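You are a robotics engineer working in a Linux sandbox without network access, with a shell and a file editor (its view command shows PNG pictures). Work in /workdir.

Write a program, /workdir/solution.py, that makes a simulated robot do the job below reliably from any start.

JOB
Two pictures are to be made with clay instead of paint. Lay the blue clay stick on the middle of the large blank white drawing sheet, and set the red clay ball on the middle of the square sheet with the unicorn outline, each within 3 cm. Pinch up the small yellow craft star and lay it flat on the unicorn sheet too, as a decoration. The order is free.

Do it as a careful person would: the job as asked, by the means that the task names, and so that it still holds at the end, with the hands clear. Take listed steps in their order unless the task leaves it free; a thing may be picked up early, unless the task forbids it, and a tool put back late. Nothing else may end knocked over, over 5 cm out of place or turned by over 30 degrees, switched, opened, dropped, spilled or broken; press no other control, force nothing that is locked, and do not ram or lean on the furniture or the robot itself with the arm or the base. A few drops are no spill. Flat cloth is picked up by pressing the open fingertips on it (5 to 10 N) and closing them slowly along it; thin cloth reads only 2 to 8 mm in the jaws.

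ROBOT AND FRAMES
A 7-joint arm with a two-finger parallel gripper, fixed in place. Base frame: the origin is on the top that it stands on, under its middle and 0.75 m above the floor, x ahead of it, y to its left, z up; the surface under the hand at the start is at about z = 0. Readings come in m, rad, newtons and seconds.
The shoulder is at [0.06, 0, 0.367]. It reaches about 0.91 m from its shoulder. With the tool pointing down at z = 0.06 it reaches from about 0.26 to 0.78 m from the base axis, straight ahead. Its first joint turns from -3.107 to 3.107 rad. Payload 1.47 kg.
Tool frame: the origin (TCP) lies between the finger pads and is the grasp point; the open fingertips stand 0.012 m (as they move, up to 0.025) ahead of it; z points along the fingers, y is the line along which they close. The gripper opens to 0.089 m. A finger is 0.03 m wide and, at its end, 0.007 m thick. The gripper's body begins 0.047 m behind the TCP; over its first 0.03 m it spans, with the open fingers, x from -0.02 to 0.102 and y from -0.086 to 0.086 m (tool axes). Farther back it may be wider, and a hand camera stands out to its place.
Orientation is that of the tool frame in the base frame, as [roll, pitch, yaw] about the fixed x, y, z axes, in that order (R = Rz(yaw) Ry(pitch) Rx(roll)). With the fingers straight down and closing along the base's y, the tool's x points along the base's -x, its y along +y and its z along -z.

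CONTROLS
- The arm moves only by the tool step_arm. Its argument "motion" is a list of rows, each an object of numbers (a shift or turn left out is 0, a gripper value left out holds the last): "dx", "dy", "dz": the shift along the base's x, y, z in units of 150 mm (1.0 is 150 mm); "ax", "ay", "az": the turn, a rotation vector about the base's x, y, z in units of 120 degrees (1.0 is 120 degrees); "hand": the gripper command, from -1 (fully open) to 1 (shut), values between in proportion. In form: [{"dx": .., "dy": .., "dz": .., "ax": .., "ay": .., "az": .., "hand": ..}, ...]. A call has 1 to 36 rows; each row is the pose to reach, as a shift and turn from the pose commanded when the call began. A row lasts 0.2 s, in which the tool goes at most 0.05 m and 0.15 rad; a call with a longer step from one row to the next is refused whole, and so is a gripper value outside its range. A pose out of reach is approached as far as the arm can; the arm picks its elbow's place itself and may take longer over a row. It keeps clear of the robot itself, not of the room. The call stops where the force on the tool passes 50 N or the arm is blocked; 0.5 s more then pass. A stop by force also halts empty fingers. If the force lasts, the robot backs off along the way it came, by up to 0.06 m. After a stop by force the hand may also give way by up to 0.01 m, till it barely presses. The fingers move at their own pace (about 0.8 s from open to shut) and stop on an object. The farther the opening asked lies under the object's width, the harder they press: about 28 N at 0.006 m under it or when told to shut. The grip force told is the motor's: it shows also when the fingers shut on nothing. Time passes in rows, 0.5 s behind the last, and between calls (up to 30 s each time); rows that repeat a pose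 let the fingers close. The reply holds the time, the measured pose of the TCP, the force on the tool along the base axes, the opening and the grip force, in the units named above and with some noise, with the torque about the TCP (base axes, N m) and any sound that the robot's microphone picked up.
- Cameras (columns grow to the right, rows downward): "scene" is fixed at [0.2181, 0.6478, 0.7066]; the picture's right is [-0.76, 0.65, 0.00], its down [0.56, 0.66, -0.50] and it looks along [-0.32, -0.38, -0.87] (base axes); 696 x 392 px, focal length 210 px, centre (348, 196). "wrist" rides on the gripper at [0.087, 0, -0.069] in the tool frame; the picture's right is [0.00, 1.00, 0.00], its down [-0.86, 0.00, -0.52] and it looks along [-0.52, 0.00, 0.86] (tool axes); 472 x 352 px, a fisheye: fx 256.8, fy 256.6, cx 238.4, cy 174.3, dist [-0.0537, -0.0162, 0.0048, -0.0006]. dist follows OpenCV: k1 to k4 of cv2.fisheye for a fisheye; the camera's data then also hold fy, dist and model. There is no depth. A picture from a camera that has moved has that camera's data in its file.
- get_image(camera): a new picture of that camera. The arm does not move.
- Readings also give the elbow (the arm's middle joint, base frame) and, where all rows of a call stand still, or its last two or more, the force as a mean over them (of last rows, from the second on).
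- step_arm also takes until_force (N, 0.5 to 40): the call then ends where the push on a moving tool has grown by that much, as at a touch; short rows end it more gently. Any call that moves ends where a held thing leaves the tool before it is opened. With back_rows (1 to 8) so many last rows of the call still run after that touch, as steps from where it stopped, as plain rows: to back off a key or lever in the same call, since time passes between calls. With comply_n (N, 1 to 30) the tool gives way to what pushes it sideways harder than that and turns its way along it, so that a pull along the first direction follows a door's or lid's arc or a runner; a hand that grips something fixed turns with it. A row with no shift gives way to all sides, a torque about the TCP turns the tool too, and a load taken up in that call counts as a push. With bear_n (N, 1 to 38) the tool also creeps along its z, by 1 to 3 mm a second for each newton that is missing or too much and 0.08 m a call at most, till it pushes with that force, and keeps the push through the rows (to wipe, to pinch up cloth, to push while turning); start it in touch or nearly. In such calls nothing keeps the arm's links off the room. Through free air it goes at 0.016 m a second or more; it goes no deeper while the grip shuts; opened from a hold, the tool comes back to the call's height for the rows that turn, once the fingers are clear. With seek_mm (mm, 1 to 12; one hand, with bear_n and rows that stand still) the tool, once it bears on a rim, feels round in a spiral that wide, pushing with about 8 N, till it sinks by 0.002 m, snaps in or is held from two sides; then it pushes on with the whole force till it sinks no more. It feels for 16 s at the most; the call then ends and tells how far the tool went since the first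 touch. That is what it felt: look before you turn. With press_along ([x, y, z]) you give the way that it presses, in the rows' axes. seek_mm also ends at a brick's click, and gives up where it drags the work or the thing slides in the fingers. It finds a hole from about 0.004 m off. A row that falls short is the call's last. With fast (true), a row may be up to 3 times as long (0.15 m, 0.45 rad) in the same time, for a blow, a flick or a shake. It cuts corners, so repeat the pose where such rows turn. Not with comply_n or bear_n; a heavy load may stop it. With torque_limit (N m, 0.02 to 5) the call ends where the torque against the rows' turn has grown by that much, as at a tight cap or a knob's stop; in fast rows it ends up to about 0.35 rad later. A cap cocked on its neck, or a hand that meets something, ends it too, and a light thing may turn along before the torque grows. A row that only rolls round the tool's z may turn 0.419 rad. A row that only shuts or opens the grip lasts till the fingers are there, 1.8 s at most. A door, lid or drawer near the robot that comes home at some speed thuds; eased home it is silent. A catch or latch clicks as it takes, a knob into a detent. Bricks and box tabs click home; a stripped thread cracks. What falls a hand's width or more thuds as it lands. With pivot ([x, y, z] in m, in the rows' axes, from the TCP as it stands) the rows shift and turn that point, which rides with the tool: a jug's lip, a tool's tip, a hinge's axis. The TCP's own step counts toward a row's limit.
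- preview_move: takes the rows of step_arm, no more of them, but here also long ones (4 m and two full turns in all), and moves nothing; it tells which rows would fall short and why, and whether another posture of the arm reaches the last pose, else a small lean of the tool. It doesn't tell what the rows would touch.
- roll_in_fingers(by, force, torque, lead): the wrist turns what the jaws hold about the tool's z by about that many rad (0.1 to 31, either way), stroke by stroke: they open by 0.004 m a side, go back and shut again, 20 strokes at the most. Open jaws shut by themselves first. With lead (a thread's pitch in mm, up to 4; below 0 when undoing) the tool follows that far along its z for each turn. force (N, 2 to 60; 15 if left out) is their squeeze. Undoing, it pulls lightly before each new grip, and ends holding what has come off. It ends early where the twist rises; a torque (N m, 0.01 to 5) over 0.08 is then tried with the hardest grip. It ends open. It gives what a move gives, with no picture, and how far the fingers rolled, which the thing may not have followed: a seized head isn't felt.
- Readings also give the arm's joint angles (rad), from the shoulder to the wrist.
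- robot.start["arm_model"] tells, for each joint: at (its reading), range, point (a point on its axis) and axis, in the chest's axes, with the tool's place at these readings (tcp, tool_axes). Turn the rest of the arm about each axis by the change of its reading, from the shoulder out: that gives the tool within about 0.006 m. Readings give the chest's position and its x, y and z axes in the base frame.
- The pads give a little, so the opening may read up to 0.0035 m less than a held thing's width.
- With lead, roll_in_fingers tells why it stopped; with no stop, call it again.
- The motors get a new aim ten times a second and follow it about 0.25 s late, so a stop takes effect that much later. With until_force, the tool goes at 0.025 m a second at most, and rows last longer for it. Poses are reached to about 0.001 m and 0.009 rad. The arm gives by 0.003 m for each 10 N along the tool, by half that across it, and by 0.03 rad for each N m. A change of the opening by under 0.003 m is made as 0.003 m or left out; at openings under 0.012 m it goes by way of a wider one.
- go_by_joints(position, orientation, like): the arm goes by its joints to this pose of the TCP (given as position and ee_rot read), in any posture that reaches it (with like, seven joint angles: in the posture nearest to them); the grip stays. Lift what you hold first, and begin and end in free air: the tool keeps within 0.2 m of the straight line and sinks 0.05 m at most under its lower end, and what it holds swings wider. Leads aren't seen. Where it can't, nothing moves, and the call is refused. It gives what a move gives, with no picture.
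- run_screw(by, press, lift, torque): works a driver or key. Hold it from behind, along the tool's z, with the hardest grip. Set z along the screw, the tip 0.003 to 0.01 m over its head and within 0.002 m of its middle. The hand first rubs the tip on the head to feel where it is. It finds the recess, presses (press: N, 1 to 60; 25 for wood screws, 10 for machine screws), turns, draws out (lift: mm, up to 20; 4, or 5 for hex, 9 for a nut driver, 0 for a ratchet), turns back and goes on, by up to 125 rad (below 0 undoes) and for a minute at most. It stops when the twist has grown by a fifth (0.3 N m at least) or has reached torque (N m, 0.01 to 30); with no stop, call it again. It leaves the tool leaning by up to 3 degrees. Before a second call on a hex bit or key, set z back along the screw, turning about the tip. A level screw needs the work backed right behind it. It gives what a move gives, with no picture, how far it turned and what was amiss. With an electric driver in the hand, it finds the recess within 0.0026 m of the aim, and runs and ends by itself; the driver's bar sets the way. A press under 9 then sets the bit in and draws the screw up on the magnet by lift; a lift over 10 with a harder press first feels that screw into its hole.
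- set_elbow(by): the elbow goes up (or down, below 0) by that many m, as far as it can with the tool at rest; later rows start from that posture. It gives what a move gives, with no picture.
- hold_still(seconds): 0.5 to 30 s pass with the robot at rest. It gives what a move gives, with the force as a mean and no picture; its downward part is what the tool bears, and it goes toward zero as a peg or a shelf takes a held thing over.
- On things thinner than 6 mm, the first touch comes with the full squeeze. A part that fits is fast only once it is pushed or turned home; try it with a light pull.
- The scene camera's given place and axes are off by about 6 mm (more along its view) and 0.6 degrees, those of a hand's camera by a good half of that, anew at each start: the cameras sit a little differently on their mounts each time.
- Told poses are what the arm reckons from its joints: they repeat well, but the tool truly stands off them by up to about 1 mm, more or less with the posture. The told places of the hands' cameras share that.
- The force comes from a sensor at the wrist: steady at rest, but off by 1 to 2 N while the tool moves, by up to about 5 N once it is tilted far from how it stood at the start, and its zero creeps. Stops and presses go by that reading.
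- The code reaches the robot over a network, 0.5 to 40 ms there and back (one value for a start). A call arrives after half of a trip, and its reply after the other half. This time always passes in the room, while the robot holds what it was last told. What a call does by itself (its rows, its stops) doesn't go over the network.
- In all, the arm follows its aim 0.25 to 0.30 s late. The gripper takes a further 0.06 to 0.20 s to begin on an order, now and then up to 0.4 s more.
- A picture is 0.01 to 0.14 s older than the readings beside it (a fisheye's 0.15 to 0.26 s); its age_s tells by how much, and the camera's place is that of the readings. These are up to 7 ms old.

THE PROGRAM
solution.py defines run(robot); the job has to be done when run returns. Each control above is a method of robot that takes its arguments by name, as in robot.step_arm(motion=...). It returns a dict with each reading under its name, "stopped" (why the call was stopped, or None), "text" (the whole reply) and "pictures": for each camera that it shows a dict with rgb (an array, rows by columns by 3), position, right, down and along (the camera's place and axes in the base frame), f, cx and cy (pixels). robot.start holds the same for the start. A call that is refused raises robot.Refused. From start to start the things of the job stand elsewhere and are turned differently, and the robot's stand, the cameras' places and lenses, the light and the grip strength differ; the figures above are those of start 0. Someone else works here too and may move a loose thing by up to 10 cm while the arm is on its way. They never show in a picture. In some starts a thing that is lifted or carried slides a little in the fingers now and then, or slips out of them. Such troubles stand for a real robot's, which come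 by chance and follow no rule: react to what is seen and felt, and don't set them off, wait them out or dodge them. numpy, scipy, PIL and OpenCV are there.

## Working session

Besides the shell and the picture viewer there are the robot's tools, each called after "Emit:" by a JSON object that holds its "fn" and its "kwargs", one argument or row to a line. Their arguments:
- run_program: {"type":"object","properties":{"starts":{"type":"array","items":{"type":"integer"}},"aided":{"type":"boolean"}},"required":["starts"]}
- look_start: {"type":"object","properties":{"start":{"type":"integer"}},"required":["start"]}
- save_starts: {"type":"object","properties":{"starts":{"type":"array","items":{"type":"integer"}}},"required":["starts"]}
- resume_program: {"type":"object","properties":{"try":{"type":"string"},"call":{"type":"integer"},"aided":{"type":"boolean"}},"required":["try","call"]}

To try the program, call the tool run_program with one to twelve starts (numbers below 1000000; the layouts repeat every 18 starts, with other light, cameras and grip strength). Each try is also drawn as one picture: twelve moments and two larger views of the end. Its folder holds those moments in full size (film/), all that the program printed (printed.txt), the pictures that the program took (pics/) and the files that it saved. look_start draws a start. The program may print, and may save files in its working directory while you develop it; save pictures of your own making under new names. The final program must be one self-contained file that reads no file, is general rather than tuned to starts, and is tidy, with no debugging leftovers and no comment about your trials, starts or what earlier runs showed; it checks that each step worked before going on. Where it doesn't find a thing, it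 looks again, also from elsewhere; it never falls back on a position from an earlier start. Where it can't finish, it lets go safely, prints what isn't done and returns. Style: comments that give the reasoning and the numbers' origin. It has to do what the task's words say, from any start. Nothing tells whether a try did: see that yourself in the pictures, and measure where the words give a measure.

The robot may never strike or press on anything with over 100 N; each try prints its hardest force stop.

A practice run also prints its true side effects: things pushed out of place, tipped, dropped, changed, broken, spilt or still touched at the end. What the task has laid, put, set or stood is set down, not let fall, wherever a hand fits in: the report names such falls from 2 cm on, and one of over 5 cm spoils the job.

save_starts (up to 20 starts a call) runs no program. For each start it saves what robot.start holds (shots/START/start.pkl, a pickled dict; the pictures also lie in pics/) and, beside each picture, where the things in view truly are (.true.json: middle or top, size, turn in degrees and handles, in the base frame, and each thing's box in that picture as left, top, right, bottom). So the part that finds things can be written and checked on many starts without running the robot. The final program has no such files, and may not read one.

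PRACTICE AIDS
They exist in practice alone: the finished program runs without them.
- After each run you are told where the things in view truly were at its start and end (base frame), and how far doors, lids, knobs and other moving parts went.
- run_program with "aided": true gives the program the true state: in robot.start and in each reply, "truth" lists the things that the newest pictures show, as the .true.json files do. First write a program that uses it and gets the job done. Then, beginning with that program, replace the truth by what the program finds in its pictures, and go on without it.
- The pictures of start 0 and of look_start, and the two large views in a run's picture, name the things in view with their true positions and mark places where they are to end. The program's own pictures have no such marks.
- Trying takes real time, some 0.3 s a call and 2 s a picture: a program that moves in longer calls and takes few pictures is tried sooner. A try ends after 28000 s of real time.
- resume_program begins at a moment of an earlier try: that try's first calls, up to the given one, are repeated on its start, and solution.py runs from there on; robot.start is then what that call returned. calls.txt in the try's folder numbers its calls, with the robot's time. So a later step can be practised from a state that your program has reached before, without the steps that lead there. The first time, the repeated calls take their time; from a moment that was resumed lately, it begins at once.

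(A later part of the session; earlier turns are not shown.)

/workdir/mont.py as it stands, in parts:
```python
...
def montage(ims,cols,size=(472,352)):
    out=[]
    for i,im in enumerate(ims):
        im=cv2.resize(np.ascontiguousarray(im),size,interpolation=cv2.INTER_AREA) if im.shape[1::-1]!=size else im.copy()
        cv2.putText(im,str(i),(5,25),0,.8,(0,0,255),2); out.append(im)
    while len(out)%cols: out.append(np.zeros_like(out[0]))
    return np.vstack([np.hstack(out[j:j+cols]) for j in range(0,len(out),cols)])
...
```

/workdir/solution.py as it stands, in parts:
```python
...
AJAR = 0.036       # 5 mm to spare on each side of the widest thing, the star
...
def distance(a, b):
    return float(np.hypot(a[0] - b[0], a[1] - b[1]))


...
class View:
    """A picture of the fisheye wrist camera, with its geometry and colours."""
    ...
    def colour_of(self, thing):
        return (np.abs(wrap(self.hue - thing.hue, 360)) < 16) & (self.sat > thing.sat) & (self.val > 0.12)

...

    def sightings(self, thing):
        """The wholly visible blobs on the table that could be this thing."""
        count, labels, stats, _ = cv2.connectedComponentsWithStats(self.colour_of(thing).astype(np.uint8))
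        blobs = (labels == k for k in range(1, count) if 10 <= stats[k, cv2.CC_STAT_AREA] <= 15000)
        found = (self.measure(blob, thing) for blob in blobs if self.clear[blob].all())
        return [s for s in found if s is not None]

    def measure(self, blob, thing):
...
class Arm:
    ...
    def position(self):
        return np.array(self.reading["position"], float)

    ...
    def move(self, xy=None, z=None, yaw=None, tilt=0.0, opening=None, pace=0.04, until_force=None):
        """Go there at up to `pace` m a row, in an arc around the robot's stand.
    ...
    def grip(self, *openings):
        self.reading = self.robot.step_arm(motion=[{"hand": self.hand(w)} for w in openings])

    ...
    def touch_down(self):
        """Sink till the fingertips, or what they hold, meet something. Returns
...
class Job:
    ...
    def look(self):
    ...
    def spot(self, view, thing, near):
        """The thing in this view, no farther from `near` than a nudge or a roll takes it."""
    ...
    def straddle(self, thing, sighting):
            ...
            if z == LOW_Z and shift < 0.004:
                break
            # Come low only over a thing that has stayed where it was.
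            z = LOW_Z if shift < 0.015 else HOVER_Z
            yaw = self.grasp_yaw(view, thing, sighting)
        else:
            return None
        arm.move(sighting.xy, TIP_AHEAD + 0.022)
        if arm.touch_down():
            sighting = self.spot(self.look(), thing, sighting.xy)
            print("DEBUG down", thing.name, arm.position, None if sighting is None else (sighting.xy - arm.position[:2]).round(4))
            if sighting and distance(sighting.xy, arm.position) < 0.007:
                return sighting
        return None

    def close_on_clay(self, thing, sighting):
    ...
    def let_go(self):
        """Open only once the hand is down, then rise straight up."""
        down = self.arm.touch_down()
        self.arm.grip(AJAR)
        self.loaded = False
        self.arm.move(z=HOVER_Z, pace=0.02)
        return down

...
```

Emit:
{"fn": "run_program", "kwargs": {
  "starts": [0,1,4]
}}

```text
start 0: the program ran to its end; ended at 992 s after 969 calls; force stops 0; side effects: none; picture: runs/008_start0/film.png
truly, at the start (base frame, m): clay stick middle [0.283, 0.467, 0.005]; drawing sheet middle [0.099, 0.58, 0.0], its own corners [[0.147, 0.405, 0.0], [0.281, 0.567, 0.0], [0.052, 0.756, 0.0], [-0.082, 0.594, 0.0]], 100% lying open; clay ball middle [0.509, 0.241, 0.008]; unicorn outline sheet middle [0.368, 0.311, 0.0], its own corners [[0.219, 0.303, 0.001], [0.375, 0.163, 0.0], [0.516, 0.319, 0.0], [0.36, 0.459, 0.0]], 100% lying open; craft star middle [0.555, 0.061, 0.003], turned 157.0 degrees; pencil tin lid middle [0.503, -0.148, 0.017], turned to -0.0 degrees (shut 0.0, open 115.0); pencil tin middle [0.506, -0.145, 0.008], turned -45.0 degrees; eraser middle [0.658, -0.021, 0.006], turned -45.0 degrees; small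 rolling pin middle [0.404, -0.218, 0.015], turned -42.0 degrees; rubber stamp middle [0.665, -0.269, 0.039], turned -35.0 degrees; rainbow outline sheet middle [0.795, -0.138, 0.0], its own corners [[0.647, -0.133, 0.0], [0.79, -0.286, 0.0], [0.944, -0.143, 0.0], [0.801, 0.011, 0.0]], 100% lying open; clay ball middle [0.291, -0.204, 0.012]; craft star middle [0.576, -0.339, 0.007], turned 29.0 degrees; clay ball middle [0.266, -0.225, 0.013]; craft star middle [0.606, -0.355, 0.007], turned -8.0 degrees; craft star middle [0.551, -0.364, 0.007], turned 66.0 degrees
truly, at the end (base frame, m): clay stick middle [0.283, 0.467, 0.005]; drawing sheet middle [0.099, 0.58, 0.0], its own corners [[0.147, 0.405, 0.0], [0.281, 0.567, 0.0], [0.052, 0.756, 0.0], [-0.082, 0.594, 0.0]], 100% lying open; clay ball middle [0.509, 0.241, 0.008]; unicorn outline sheet middle [0.368, 0.311, 0.0], its own corners [[0.219, 0.303, 0.001], [0.375, 0.163, 0.0], [0.516, 0.319, 0.0], [0.36, 0.459, 0.0]], 100% lying open; craft star middle [0.612, 0.075, 0.003], turned 158.0 degrees; eraser middle [0.658, -0.021, 0.006], turned -45.0 degrees; paper sheet middle [0.146, 0.202, 0.0], its own corners [[0.114, 0.023, 0.0], [0.304, 0.112, 0.0], [0.179, 0.381, 0.0], [-0.012, 0.292, 0.0]], 100% lying open; pale paper sheet middle [0.141, 0.233, 0.0], its own corners [[0.105, 0.055, 0.001], [0.297, 0.14, 0.001], [0.176, 0.411, 0.0], [-0.016, 0.326, 0.0]], 100% lying open; pencil tin lid middle [0.503, -0.148, 0.017], turned to -0.0 degrees (shut 0.0, open 115.0); pencil tin middle [0.506, -0.145, 0.008], turned -45.0 degrees
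truly, parts that move: pencil tin lid turns from 0 (shut) to 115 (open) degrees: -0 at the start, -0 to -0 on the way, -0 at the end; sharpener switch slides from 0 (shut) to 12 (open) mm: 0 at the start, 0 to 0 on the way, 0 at the end
 sheet drawing sheet 2 [0.096 0.584] [0.97 0.24 0.51 0.67] 2.32 0.84 False
DEBUG down blue clay stick [0.2819 0.4675 0.0249] None
The blue clay stick is not where the hand went; looking again.
DEBUG down blue clay stick [0.2812 0.468  0.0248] None
The blue clay stick is not where the hand went; looking again.
DEBUG down blue clay stick [0.2818 0.4671 0.0248] None
The blue clay stick is not where the hand went; looking again.
DEBUG down blue clay stick [0.2815 0.4663 0.0249] None
The blue clay stick is not where the hand went; looking again.
DEBUG down blue clay stick [0.282  0.4664 0.0246] None
The blue clay stick is not where the hand went; looking again.
DEBUG down blue clay stick [0.2814 0.4684 0.0248] None
The blue clay stick is not where the hand went; looking again.
DEBUG sheet unicorn sheet 2 [0.366 0.314] [0.77 0.95 1.   0.99] 3.13 1.19 True
DEBUG down yellow craft star [0.613  0.0757 0.0247] None
The yellow craft star is not where the hand went; looking again.
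DEBUG down yellow craft star [0.6142 0.0752 0.0247] None
The yellow craft star is not where the hand went; looking again.
DEBUG down yellow craft star [0.6146 0.0753 0.025 ] None
The yellow craft star is not where the hand went; looking again.
DEBUG down yellow craft star [0.6131 0.0753 0.0248] None
The yellow craft star is not where the hand went; looking again.
DEBUG down yellow craft star [0.6142 0.076  0.0246] None
The yellow craft star is not where the hand went; looking again.
DEBUG down yellow craft star [0.614  0.0749 0.0247] None
The yellow craft star is not where the hand went; looking again.
DEBUG down red clay ball [0.5101 0.2425 0.0248] None
The red clay ball is not where the hand went; looking again.
DEBUG down red clay ball [0.5098 0.2436 0.0247] None
The red clay ball is not where the hand went; looking again.
DEBUG down red clay ball [0.5093 0.2427 0.0248] None
The red clay ball is not where the hand went; looking again.
DEBUG down red clay ball [0.5096 0.2419 0.0247] None
The red clay ball is not where the hand went; looking again.
DEBUG down red clay ball [0.5096 0.2426 0.0247] None
The red clay ball is not where the hand went; looking again.
DEBUG down red clay ball [0.5098 0.2441 0.0248] None
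The red clay ball is not where the hand went; looking again.
Not done: the blue clay stick was not seen in place on the drawing sheet.
Not done: the yellow craft star was not seen in place on the unicorn sheet.
Not done: the red clay ball was not seen in place on the unicorn sheet.

start 1: the program ran to its end; ended at 714 s after 681 calls; force stops 0; side effects: none; picture: runs/008_start1/film.png
truly, at the start (base frame, m): clay stick middle [0.283, 0.467, 0.005]; drawing sheet middle [0.099, 0.58, 0.0], its own corners [[0.147, 0.405, 0.0], [0.281, 0.567, 0.0], [0.051, 0.756, 0.0], [-0.082, 0.594, 0.0]], 100% lying open; clay ball middle [0.509, 0.241, 0.008]; unicorn outline sheet middle [0.368, 0.311, 0.0], its own corners [[0.219, 0.303, 0.001], [0.375, 0.163, 0.0], [0.516, 0.319, 0.0], [0.36, 0.46, 0.0]], 100% lying open; craft star middle [0.55, 0.006, 0.003], turned 131.0 degrees; pencil tin lid middle [0.503, -0.148, 0.017], turned to -0.0 degrees (shut 0.0, open 115.0); pencil tin middle [0.506, -0.145, 0.008], turned -45.0 degrees; small rolling pin middle [0.404, -0.218, 0.015], turned -42.0 degrees; eraser middle [0.658, -0.021, 0.006], turned -45.0 degrees; clay ball middle [0.291, -0.203, 0.012]; clay ball middle [0.267, -0.225, 0.013]; rubber stamp middle [0.665, -0.268, 0.039], turned -35.0 degrees; clay ball middle [0.247, -0.252, 0.013]; modelling board middle [0.318, -0.297, 0.003], turned -43.0 degrees; sharpener switch middle [0.465, -0.422, 0.102], slid to 0.0 (shut 0.0, open 0.012); craft star middle [0.576, -0.339, 0.007], turned 29.0 degrees
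truly, at the end (base frame, m): clay stick middle [0.283, 0.467, 0.005]; drawing sheet middle [0.099, 0.58, 0.0], its own corners [[0.147, 0.405, 0.0], [0.281, 0.567, 0.0], [0.051, 0.756, 0.0], [-0.082, 0.594, 0.0]], 100% lying open; clay ball middle [0.509, 0.241, 0.008]; unicorn outline sheet middle [0.368, 0.314, 0.0], its own corners [[0.22, 0.305, 0.001], [0.376, 0.165, 0.0], [0.516, 0.322, 0.0], [0.359, 0.462, 0.0]], 100% lying open; craft star middle [0.402, 0.28, 0.003], turned 165.0 degrees; eraser middle [0.658, -0.021, 0.006], turned -45.0 degrees; paper sheet middle [0.146, 0.202, 0.0], its own corners [[0.114, 0.023, 0.0], [0.304, 0.112, 0.0], [0.179, 0.381, 0.0], [-0.012, 0.292, 0.0]], 100% lying open; pale paper sheet middle [0.141, 0.233, 0.0], its own corners [[0.105, 0.055, 0.001], [0.297, 0.14, 0.001], [0.176, 0.411, 0.0], [-0.016, 0.326, 0.0]], 100% lying open; pencil tin lid middle [0.503, -0.148, 0.017], turned to -0.0 degrees (shut 0.0, open 115.0); pencil tin middle [0.506, -0.145, 0.008], turned -45.0 degrees
truly, parts that move: pencil tin lid turns from 0 (shut) to 115 (open) degrees: -0 at the start, -0 to -0 on the way, -0 at the end; sharpener switch slides from 0 (shut) to 12 (open) mm: 0 at the start, 0 to 0 on the way, 0 at the end
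unicorn sheet 2 [0.37  0.316] [0.79 0.95 1.   0.99] 3.14 1.02 True
DEBUG down red clay ball [0.5108 0.2424 0.0246] None
The red clay ball is not where the hand went; looking again.
DEBUG down red clay ball [0.511  0.2424 0.0243] None
The red clay ball is not where the hand went; looking again.
DEBUG down red clay ball [0.5093 0.2416 0.0245] None
The red clay ball is not where the hand went; looking again.
DEBUG down red clay ball [0.5106 0.2418 0.0245] None
The red clay ball is not where the hand went; looking again.
DEBUG down red clay ball [0.5105 0.242  0.0245] None
The red clay ball is not where the hand went; looking again.
DEBUG down red clay ball [0.5102 0.2418 0.0243] None
The red clay ball is not where the hand went; looking again.
DEBUG sheet drawing sheet 2 [0.1   0.582] [0.72 0.34 0.56 0.87] 2.42 1.0 False
DEBUG down blue clay stick [0.283  0.4671 0.0246] None
The blue clay stick is not where the hand went; looking again.
DEBUG down blue clay stick [0.2827 0.4661 0.0244] None
The blue clay stick is not where the hand went; looking again.
DEBUG down blue clay stick [0.2829 0.4672 0.0245] None
The blue clay stick is not where the hand went; looking again.
DEBUG down blue clay stick [0.2828 0.4665 0.0246] None
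The blue clay stick is not where the hand went; looking again.
DEBUG down blue clay stick [0.2829 0.4676 0.0244] None
The blue clay stick is not where the hand went; looking again.
DEBUG down blue clay stick [0.2827 0.468  0.0247] None
The blue clay stick is not where the hand went; looking again.
DEBUG sheet unicorn sheet 2 [0.368 0.314] [0.78 0.91 0.99 0.97] 3.11 1.04 True
DEBUG down red clay ball [0.5117 0.2413 0.0246] None
The red clay ball is not where the hand went; looking again.
DEBUG down red clay ball [0.5103 0.2425 0.0243] None
The red clay ball is not where the hand went; looking again.
DEBUG down red clay ball [0.5109 0.2414 0.0245] None
The red clay ball is not where the hand went; looking again.
DEBUG down red clay ball [0.5102 0.2419 0.0245] None
The red clay ball is not where the hand went; looking again.
DEBUG down red clay ball [0.5103 0.2421 0.0244] None
The red clay ball is not where the hand went; looking again.
DEBUG down red clay ball [0.5102 0.2415 0.0245] None
The red clay ball is not where the hand went; looking again.
Not done: the blue clay stick was not seen in place on the drawing sheet.
Done: the yellow craft star is on the unicorn sheet.
Not done: the red clay ball was not seen in place on the unicorn sheet.

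start 4: the program ran to its end; ended at 1033 s after 969 calls; force stops 0; side effects: none; picture: runs/008_start4/film.png
truly, at the start (base frame, m): clay stick middle [0.283, 0.467, 0.005]; drawing sheet middle [0.099, 0.58, 0.0], its own corners [[0.147, 0.405, 0.0], [0.281, 0.567, 0.0], [0.051, 0.756, 0.0], [-0.082, 0.594, 0.0]], 100% lying open; clay ball middle [0.509, 0.241, 0.008]; unicorn outline sheet middle [0.368, 0.311, 0.0], its own corners [[0.219, 0.303, 0.001], [0.375, 0.163, 0.0], [0.516, 0.319, 0.0], [0.36, 0.46, 0.0]], 100% lying open; craft star middle [0.345, 0.002, 0.003], turned 18.0 degrees; pencil tin lid middle [0.503, -0.148, 0.017], turned to -0.0 degrees (shut 0.0, open 115.0); pencil tin middle [0.506, -0.145, 0.008], turned -45.0 degrees; small rolling pin middle [0.404, -0.218, 0.015], turned -42.0 degrees; eraser middle [0.658, -0.021, 0.006], turned -45.0 degrees; clay ball middle [0.291, -0.203, 0.012]; rubber stamp middle [0.665, -0.268, 0.039], turned -35.0 degrees; sharpener switch middle [0.465, -0.422, 0.102], slid to 0.0 (shut 0.0, open 0.012); craft star middle [0.576, -0.339, 0.007], turned 29.0 degrees; clay ball middle [0.267, -0.225, 0.013]; modelling board middle [0.318, -0.297, 0.003], turned -43.0 degrees; craft star middle [0.552, -0.363, 0.007], turned 66.0 degrees
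truly, at the end (base frame, m): clay stick middle [0.283, 0.467, 0.005]; drawing sheet middle [0.099, 0.58, 0.0], its own corners [[0.147, 0.405, 0.0], [0.281, 0.567, 0.0], [0.051, 0.756, 0.0], [-0.082, 0.594, 0.0]], 100% lying open; clay ball middle [0.509, 0.241, 0.008]; unicorn outline sheet middle [0.368, 0.311, 0.0], its own corners [[0.219, 0.303, 0.001], [0.375, 0.163, 0.0], [0.516, 0.319, 0.0], [0.36, 0.46, 0.0]], 100% lying open; eraser middle [0.658, -0.021, 0.006], turned -45.0 degrees; paper sheet middle [0.146, 0.202, 0.0], its own corners [[0.114, 0.023, 0.0], [0.304, 0.112, 0.0], [0.179, 0.381, 0.0], [-0.012, 0.292, 0.0]], 100% lying open; pale paper sheet middle [0.141, 0.233, 0.0], its own corners [[0.105, 0.055, 0.001], [0.297, 0.14, 0.001], [0.176, 0.411, 0.0], [-0.016, 0.326, 0.0]], 100% lying open; pencil tin lid middle [0.503, -0.148, 0.017], turned to -0.0 degrees (shut 0.0, open 115.0); pencil tin middle [0.506, -0.145, 0.008], turned -45.0 degrees
truly, parts that move: pencil tin lid turns from 0 (shut) to 115 (open) degrees: -0 at the start, -0 to -0 on the way, -0 at the end; sharpener switch slides from 0 (shut) to 12 (open) mm: 0 at the start, 0 to 0 on the way, 0 at the end
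 sheet drawing sheet 2 [0.098 0.582] [0.92 0.28 0.53 0.9 ] 2.47 0.84 False
DEBUG down blue clay stick [0.2824 0.4674 0.0245] None
The blue clay stick is not where the hand went; looking again.
DEBUG down blue clay stick [0.2833 0.4674 0.0248] None
The blue clay stick is not where the hand went; looking again.
DEBUG down blue clay stick [0.2815 0.466  0.0246] None
The blue clay stick is not where the hand went; looking again.
DEBUG down blue clay stick [0.2825 0.4669 0.0245] None
The blue clay stick is not where the hand went; looking again.
DEBUG down blue clay stick [0.2826 0.4671 0.0245] None
The blue clay stick is not where the hand went; looking again.
DEBUG down blue clay stick [0.283  0.466  0.0246] None
The blue clay stick is not where the hand went; looking again.
DEBUG sheet unicorn sheet 2 [0.368 0.312] [0.78 0.96 1.   0.99] 3.14 1.24 True
DEBUG down yellow craft star [0.3459 0.0044 0.0244] None
The yellow craft star is not where the hand went; looking again.
DEBUG down yellow craft star [0.3455 0.0055 0.0245] None
The yellow craft star is not where the hand went; looking again.
DEBUG down yellow craft star [0.3463 0.0035 0.0246] None
The yellow craft star is not where the hand went; looking again.
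DEBUG down yellow craft star [0.3461 0.005  0.0246] None
The yellow craft star is not where the hand went; looking again.
DEBUG down yellow craft star [0.3457 0.0038 0.0247] None
The yellow craft star is not where the hand went; looking again.
DEBUG down yellow craft star [0.3465 0.0051 0.0246] None
The yellow craft star is not where the hand went; looking again.
DEBUG down red clay ball [0.5093 0.2436 0.0247] None
The red clay ball is not where the hand went; looking again.
DEBUG down red clay ball [0.5096 0.2423 0.0247] None
The red clay ball is not where the hand went; looking again.
DEBUG down red clay ball [0.51   0.2427 0.0244] None
The red clay ball is not where the hand went; looking again.
DEBUG down red clay ball [0.51   0.2421 0.0245] None
The red clay ball is not where the hand went; looking again.
DEBUG down red clay ball [0.5097 0.2426 0.0245] None
The red clay ball is not where the hand went; looking again.
DEBUG down red clay ball [0.5101 0.242  0.0246] None
The red clay ball is not where the hand went; looking again.
Not done: the blue clay stick was not seen in place on the drawing sheet.
Not done: the yellow craft star was not seen in place on the unicorn sheet.
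Not done: the red clay ball was not seen in place on the unicorn sheet.
```

```bash
cd /workdir && ls runs/008_start0/pics | head -50; head -60 runs/008_start0/calls.txt; cat mont.py
```

```text
000_scene.json
000_scene.png
000_wrist.json
000_wrist.png
005_wrist.json
005_wrist.png
007_wrist.json
007_wrist.png
010_wrist.json
010_wrist.png
012_wrist.json
012_wrist.png
015_wrist.json
015_wrist.png
017_wrist.json
017_wrist.png
020_wrist.json
020_wrist.png
022_wrist.json
022_wrist.png
024_wrist.json
024_wrist.png
028_wrist.json
028_wrist.png
031_wrist.json
031_wrist.png
033_wrist.json
033_wrist.png
036_wrist.json
036_wrist.png
039_wrist.json
039_wrist.png
043_wrist.json
043_wrist.png
045_wrist.json
045_wrist.png
047_wrist.json
047_wrist.png
051_wrist.json
051_wrist.png
055_wrist.json
055_wrist.png
057_wrist.json
057_wrist.png
059_wrist.json
059_wrist.png
063_wrist.json
063_wrist.png
066_wrist.json
066_wrist.png
1 1.4 s step_arm
2 5.1 s go_by_joints
3 6.6 s step_arm
4 6.7 s get_image
5 9.5 s step_arm
6 9.5 s get_image
7 12.3 s step_arm
8 12.3 s get_image
9 15.1 s step_arm
10 15.2 s get_image
11 19.9 s step_arm
12 19.9 s get_image
13 24.2 s step_arm
14 24.2 s get_image
15 27.6 s step_arm
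16 27.7 s get_image
17 29.1 s step_arm
18 29.1 s get_image
19 30.3 s step_arm
20 30.3 s get_image
21 31.3 s step_arm
22 33.7 s step_arm
23 33.8 s get_image
24 35.6 s step_arm
25 36.9 s step_arm
26 37.0 s get_image
27 38.4 s step_arm
28 38.4 s get_image
29 39.6 s step_arm
30 39.6 s get_image
31 40.6 s step_arm
32 43.0 s step_arm
33 43.1 s get_image
34 44.9 s step_arm
35 46.2 s step_arm
36 46.2 s get_image
37 47.6 s step_arm
38 47.7 s get_image
39 48.9 s step_arm
40 48.9 s get_image
41 49.9 s step_arm
42 52.3 s step_arm
43 52.4 s get_image
44 54.1 s step_arm
45 55.5 s step_arm
46 55.5 s get_image
47 56.9 s step_arm
48 57.0 s get_image
49 58.2 s step_arm
50 58.2 s get_image
51 59.2 s step_arm
52 61.6 s step_arm
53 61.6 s get_image
54 63.4 s step_arm
55 64.8 s step_arm
56 64.8 s get_image
57 66.2 s step_arm
58 66.3 s get_image
59 67.5 s step_arm
60 67.5 s get_image
import pickle,cv2,numpy as np,sys
def montage(ims,cols,size=(472,352)):
    out=[]
    for i,im in enumerate(ims):
        im=cv2.resize(np.ascontiguousarray(im),size,interpolation=cv2.INTER_AREA) if im.shape[1::-1]!=size else im.copy()
        cv2.putText(im,str(i),(5,25),0,.8,(0,0,255),2); out.append(im)
    while len(out)%cols: out.append(np.zeros_like(out[0]))
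    return np.vstack([np.hstack(out[j:j+cols]) for j in range(0,len(out),cols)])
if __name__=='__main__':
    S=pickle.load(open(sys.argv[1]+'/shots.pkl','rb'))
    cv2.imwrite(sys.argv[2],montage([s[1]['rgb'][:,:,::-1] for s in S],4,(400,298)))
```

```bash
cd /workdir && cat runs/008_start0/pics/024_wrist.json; cat > m.py <<'E'
import sys,cv2,glob
from mont import montage
d=sys.argv[1]; ids=sys.argv[2:]
ims=[cv2.imread(f'{d}/pics/{int(i):03d}_wrist.png') for i in ids]
cv2.imwrite('viz/m.png',montage(ims,3))
E
python3 m.py runs/008_start0 17 20 22 24 28 31
```

```text
{"position": [0.3393, 0.5352, 0.1208], "right": [0.7601, -0.6498, -0.0008], "down": [-0.5565, -0.6516, 0.5155], "along": [-0.3355, -0.3914, -0.8569], "f": 256.8, "cx": 238.4, "cy": 174.3, "fy": 256.6, "dist": [-0.0537, -0.0162, 0.0048, -0.0006], "model": "fisheye", "age_s": 0.222}
```

View /workdir/viz/m.png

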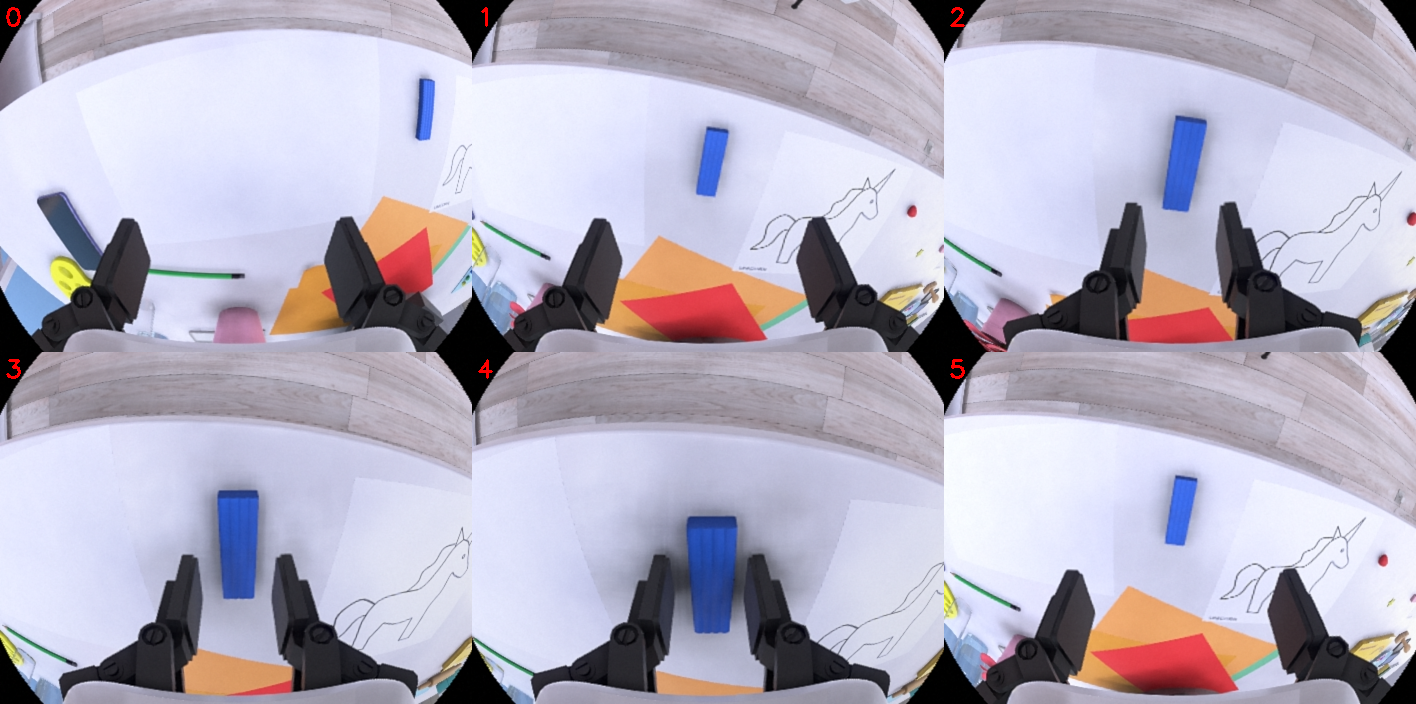

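```bash
cd /workdir && cat > dev.py <<'E'
import json,cv2,numpy as np,glob,os
import solution as S
def pic(d,i):
    c=json.load(open(f'{d}/pics/{int(i):03d}_wrist.json'))
    c['rgb']=cv2.imread(f'{d}/pics/{int(i):03d}_wrist.png')[:,:,::-1].copy()
    return c
def allpics(d):
    return sorted(int(os.path.basename(f).split('_')[0]) for f in glob.glob(f'{d}/pics/*_wrist.png'))
E
cat > t9.py <<'E'
from dev import *
from mont import montage
ims=[]
for d in ('runs/008_start0','runs/008_start1','runs/008_start4'):
    low=[i for i in allpics(d) if json.load(open(f'{d}/pics/{i:03d}_wrist.json'))['position'][2]<0.1]
    for i in (low[0],low[7],low[13]):
        v=S.View(pic(d,i),np.zeros(3))
        im=v.rgb.astype(np.uint8)[:,:,::-1].copy()
        cs,_=cv2.findContours(v.clear.astype(np.uint8),cv2.RETR_LIST,cv2.CHAIN_APPROX_NONE)
        cv2.drawContours(im,cs,-1,(0,255,0),1)
        for t in (S.STICK,S.BALL,S.STAR):
            m=v.colour_of(t)
            cs,_=cv2.findContours(m.astype(np.uint8),cv2.RETR_LIST,cv2.CHAIN_APPROX_NONE)
            cv2.drawContours(im,cs,-1,(255,0,255),1)
        ims.append(im[130:330,110:370])
cv2.imwrite('viz/m.png',montage(ims,3,(520,400)))
E
python3 t9.py
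```

```text
(no output)
```

View /workdir/viz/m.png

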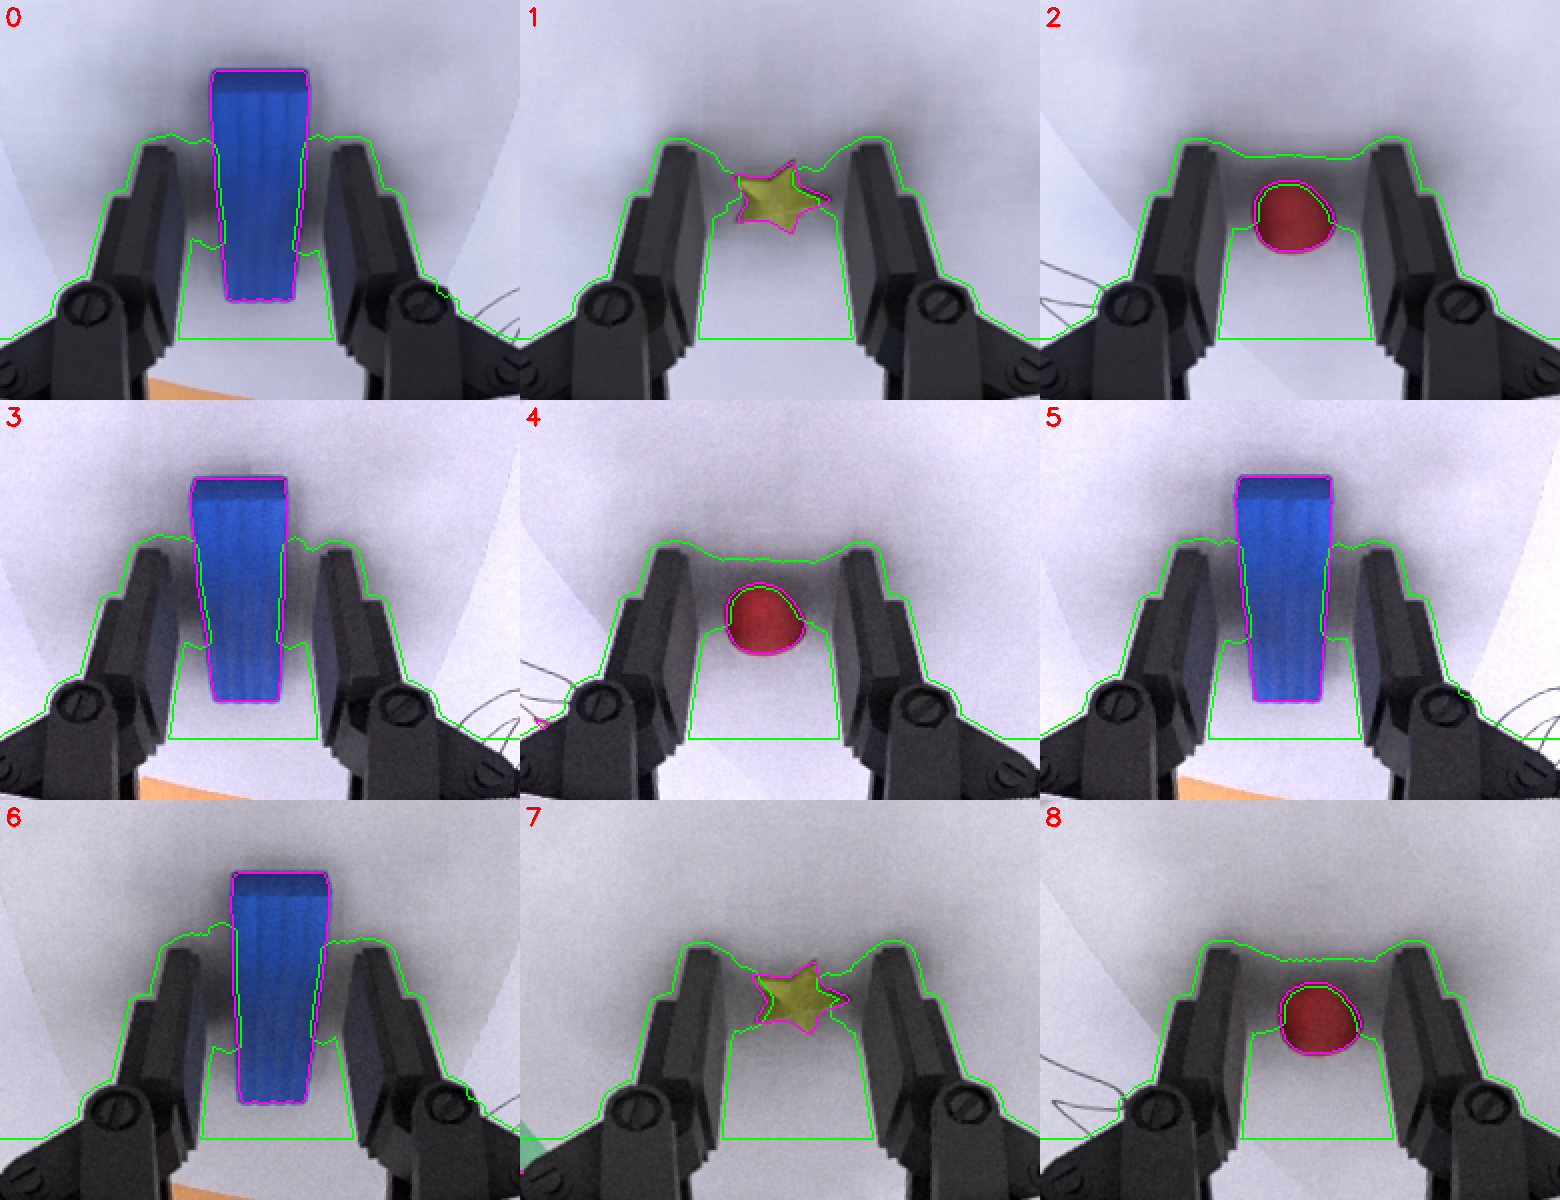

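```bash
cd /workdir && grep -n -v "not where" runs/008_start1/printed.txt | sed -n 1,30p
```

```text
1:DEBUG sheet drawing sheet 2 [0.098 0.582] [0.6  0.32 0.51 0.91] 2.32 0.88 False
2:DEBUG down blue clay stick [0.2839 0.4675 0.0243] None
4:DEBUG down blue clay stick [0.2817 0.4664 0.0244] None
6:DEBUG down blue clay stick [0.2839 0.4669 0.0245] None
8:DEBUG down blue clay stick [0.2832 0.4679 0.0245] None
10:DEBUG down blue clay stick [0.283  0.467  0.0245] None
12:DEBUG down blue clay stick [0.2829 0.4668 0.0243] None
14:DEBUG sheet unicorn sheet 2 [0.368 0.312] [0.79 0.81 0.85 0.98] 2.99 0.85 True
15:DEBUG down yellow craft star [0.5526 0.0044 0.0245] [ 0.0002 -0.    ]
16:DEBUG star 0.0244 18.8 [-0.8, 0.2, 2.6]
17:DEBUG carry True None 0.0244 18.1 [0.028, 0.593, -0.017, 2.133, 0.023, 0.415, 0.22]
18:DEBUG carry True None 0.0244 17.6 [0.545, 0.504, 0.112, 2.318, -0.15, 0.328, 0.419]
19:DEBUG set [0.4058 0.2779 0.0261] [0.1, -0.2, 0.8] 18.0 stopped in row 11: the force on the tool changed by as much as was asked; the commanded pose now lies on the row's line, as far along as the tool got
20:DEBUG down red clay ball [0.5105 0.2418 0.0245] None
22:DEBUG down red clay ball [0.5109 0.2416 0.0247] None
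24:DEBUG down red clay ball [0.51   0.2419 0.0243] None
26:DEBUG down red clay ball [0.51   0.2418 0.0246] None
28:DEBUG down red clay ball [0.5109 0.2419 0.0244] None
30:DEBUG down red clay ball [0.5102 0.2415 0.0244] None
32:DEBUG sheet drawing sheet 2 [0.1   0.584] [0.52 0.38 0.54 0.89] 2.32 0.9 False
33:DEBUG down blue clay stick [0.2833 0.468  0.0245] None
35:DEBUG down blue clay stick [0.2822 0.4659 0.0245] None
37:DEBUG down blue clay stick [0.2837 0.4683 0.0246] None
39:DEBUG down blue clay stick [0.2825 0.4667 0.0244] None
41:DEBUG down blue clay stick [0.2825 0.467  0.0244] None
43:DEBUG down blue clay stick [0.2836 0.4681 0.0246] None
45:DEBUG sheet unicorn sheet 2 [0.368 0.314] [0.78 0.87 0.99 0.99] 3.09 1.13 True
46:DEBUG down red clay ball [0.5102 0.2419 0.0245] None
48:DEBUG down red clay ball [0.511  0.2418 0.0246] None
50:DEBUG down red clay ball [0.5101 0.242  0.0245] None
```

```bash
cd /workdir && python3 - <<'E'
s=open('solution.py').read()
s=s.replace('''    def sightings(self, thing):
        """The wholly visible blobs on the table that could be this thing."""
        count, labels, stats, _ = cv2.connectedComponentsWithStats(self.colour_of(thing).astype(np.uint8))
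        blobs = (labels == k for k in range(1, count) if 10 <= stats[k, cv2.CC_STAT_AREA] <= 15000)
        found = (self.measure(blob, thing) for blob in blobs if self.clear[blob].all())
        return [s for s in found if s is not None]
''','''    def sightings(self, thing, shaded=False):
        """The wholly visible blobs on the table that could be this thing. With
        the hand down, the shadow between the pads is as black as the fingers:
        `shaded` lets a blob touch it."""
        ground = self.inside if shaded else self.clear
        count, labels, stats, _ = cv2.connectedComponentsWithStats(self.colour_of(thing).astype(np.uint8))
        blobs = (labels == k for k in range(1, count) if 10 <= stats[k, cv2.CC_STAT_AREA] <= 15000)
        found = (self.measure(blob, thing) for blob in blobs if ground[blob].all())
        return [s for s in found if s is not None]
''')
s=s.replace('''        if arm.touch_down():
            sighting = self.spot(self.look(), thing, sighting.xy)
            print("DEBUG down", thing.name, arm.position, None if sighting is None else (sighting.xy - arm.position[:2]).round(4))
            if sighting and distance(sighting.xy, arm.position) < 0.007:
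                return sighting
        return None
''','''        if not arm.touch_down():
            return None
        seen = self.look().sightings(thing, shaded=True)
        print("DEBUG down", thing.name, arm.position, [(s.xy - arm.position[:2]).round(4) for s in seen])
        return next((s for s in seen if distance(s.xy, arm.position) < 0.007), None)
''')
s=s.replace('''        down = self.arm.touch_down()
        self.arm.grip(AJAR)
''','''        down = self.arm.touch_down()
        self.arm.move(z=self.arm.position[2] + 0.001)   # tips that press would drag the paper
        self.arm.grip(AJAR)
''')
open('solution.py','w').write(s)
E
```

```text
(no output)
```

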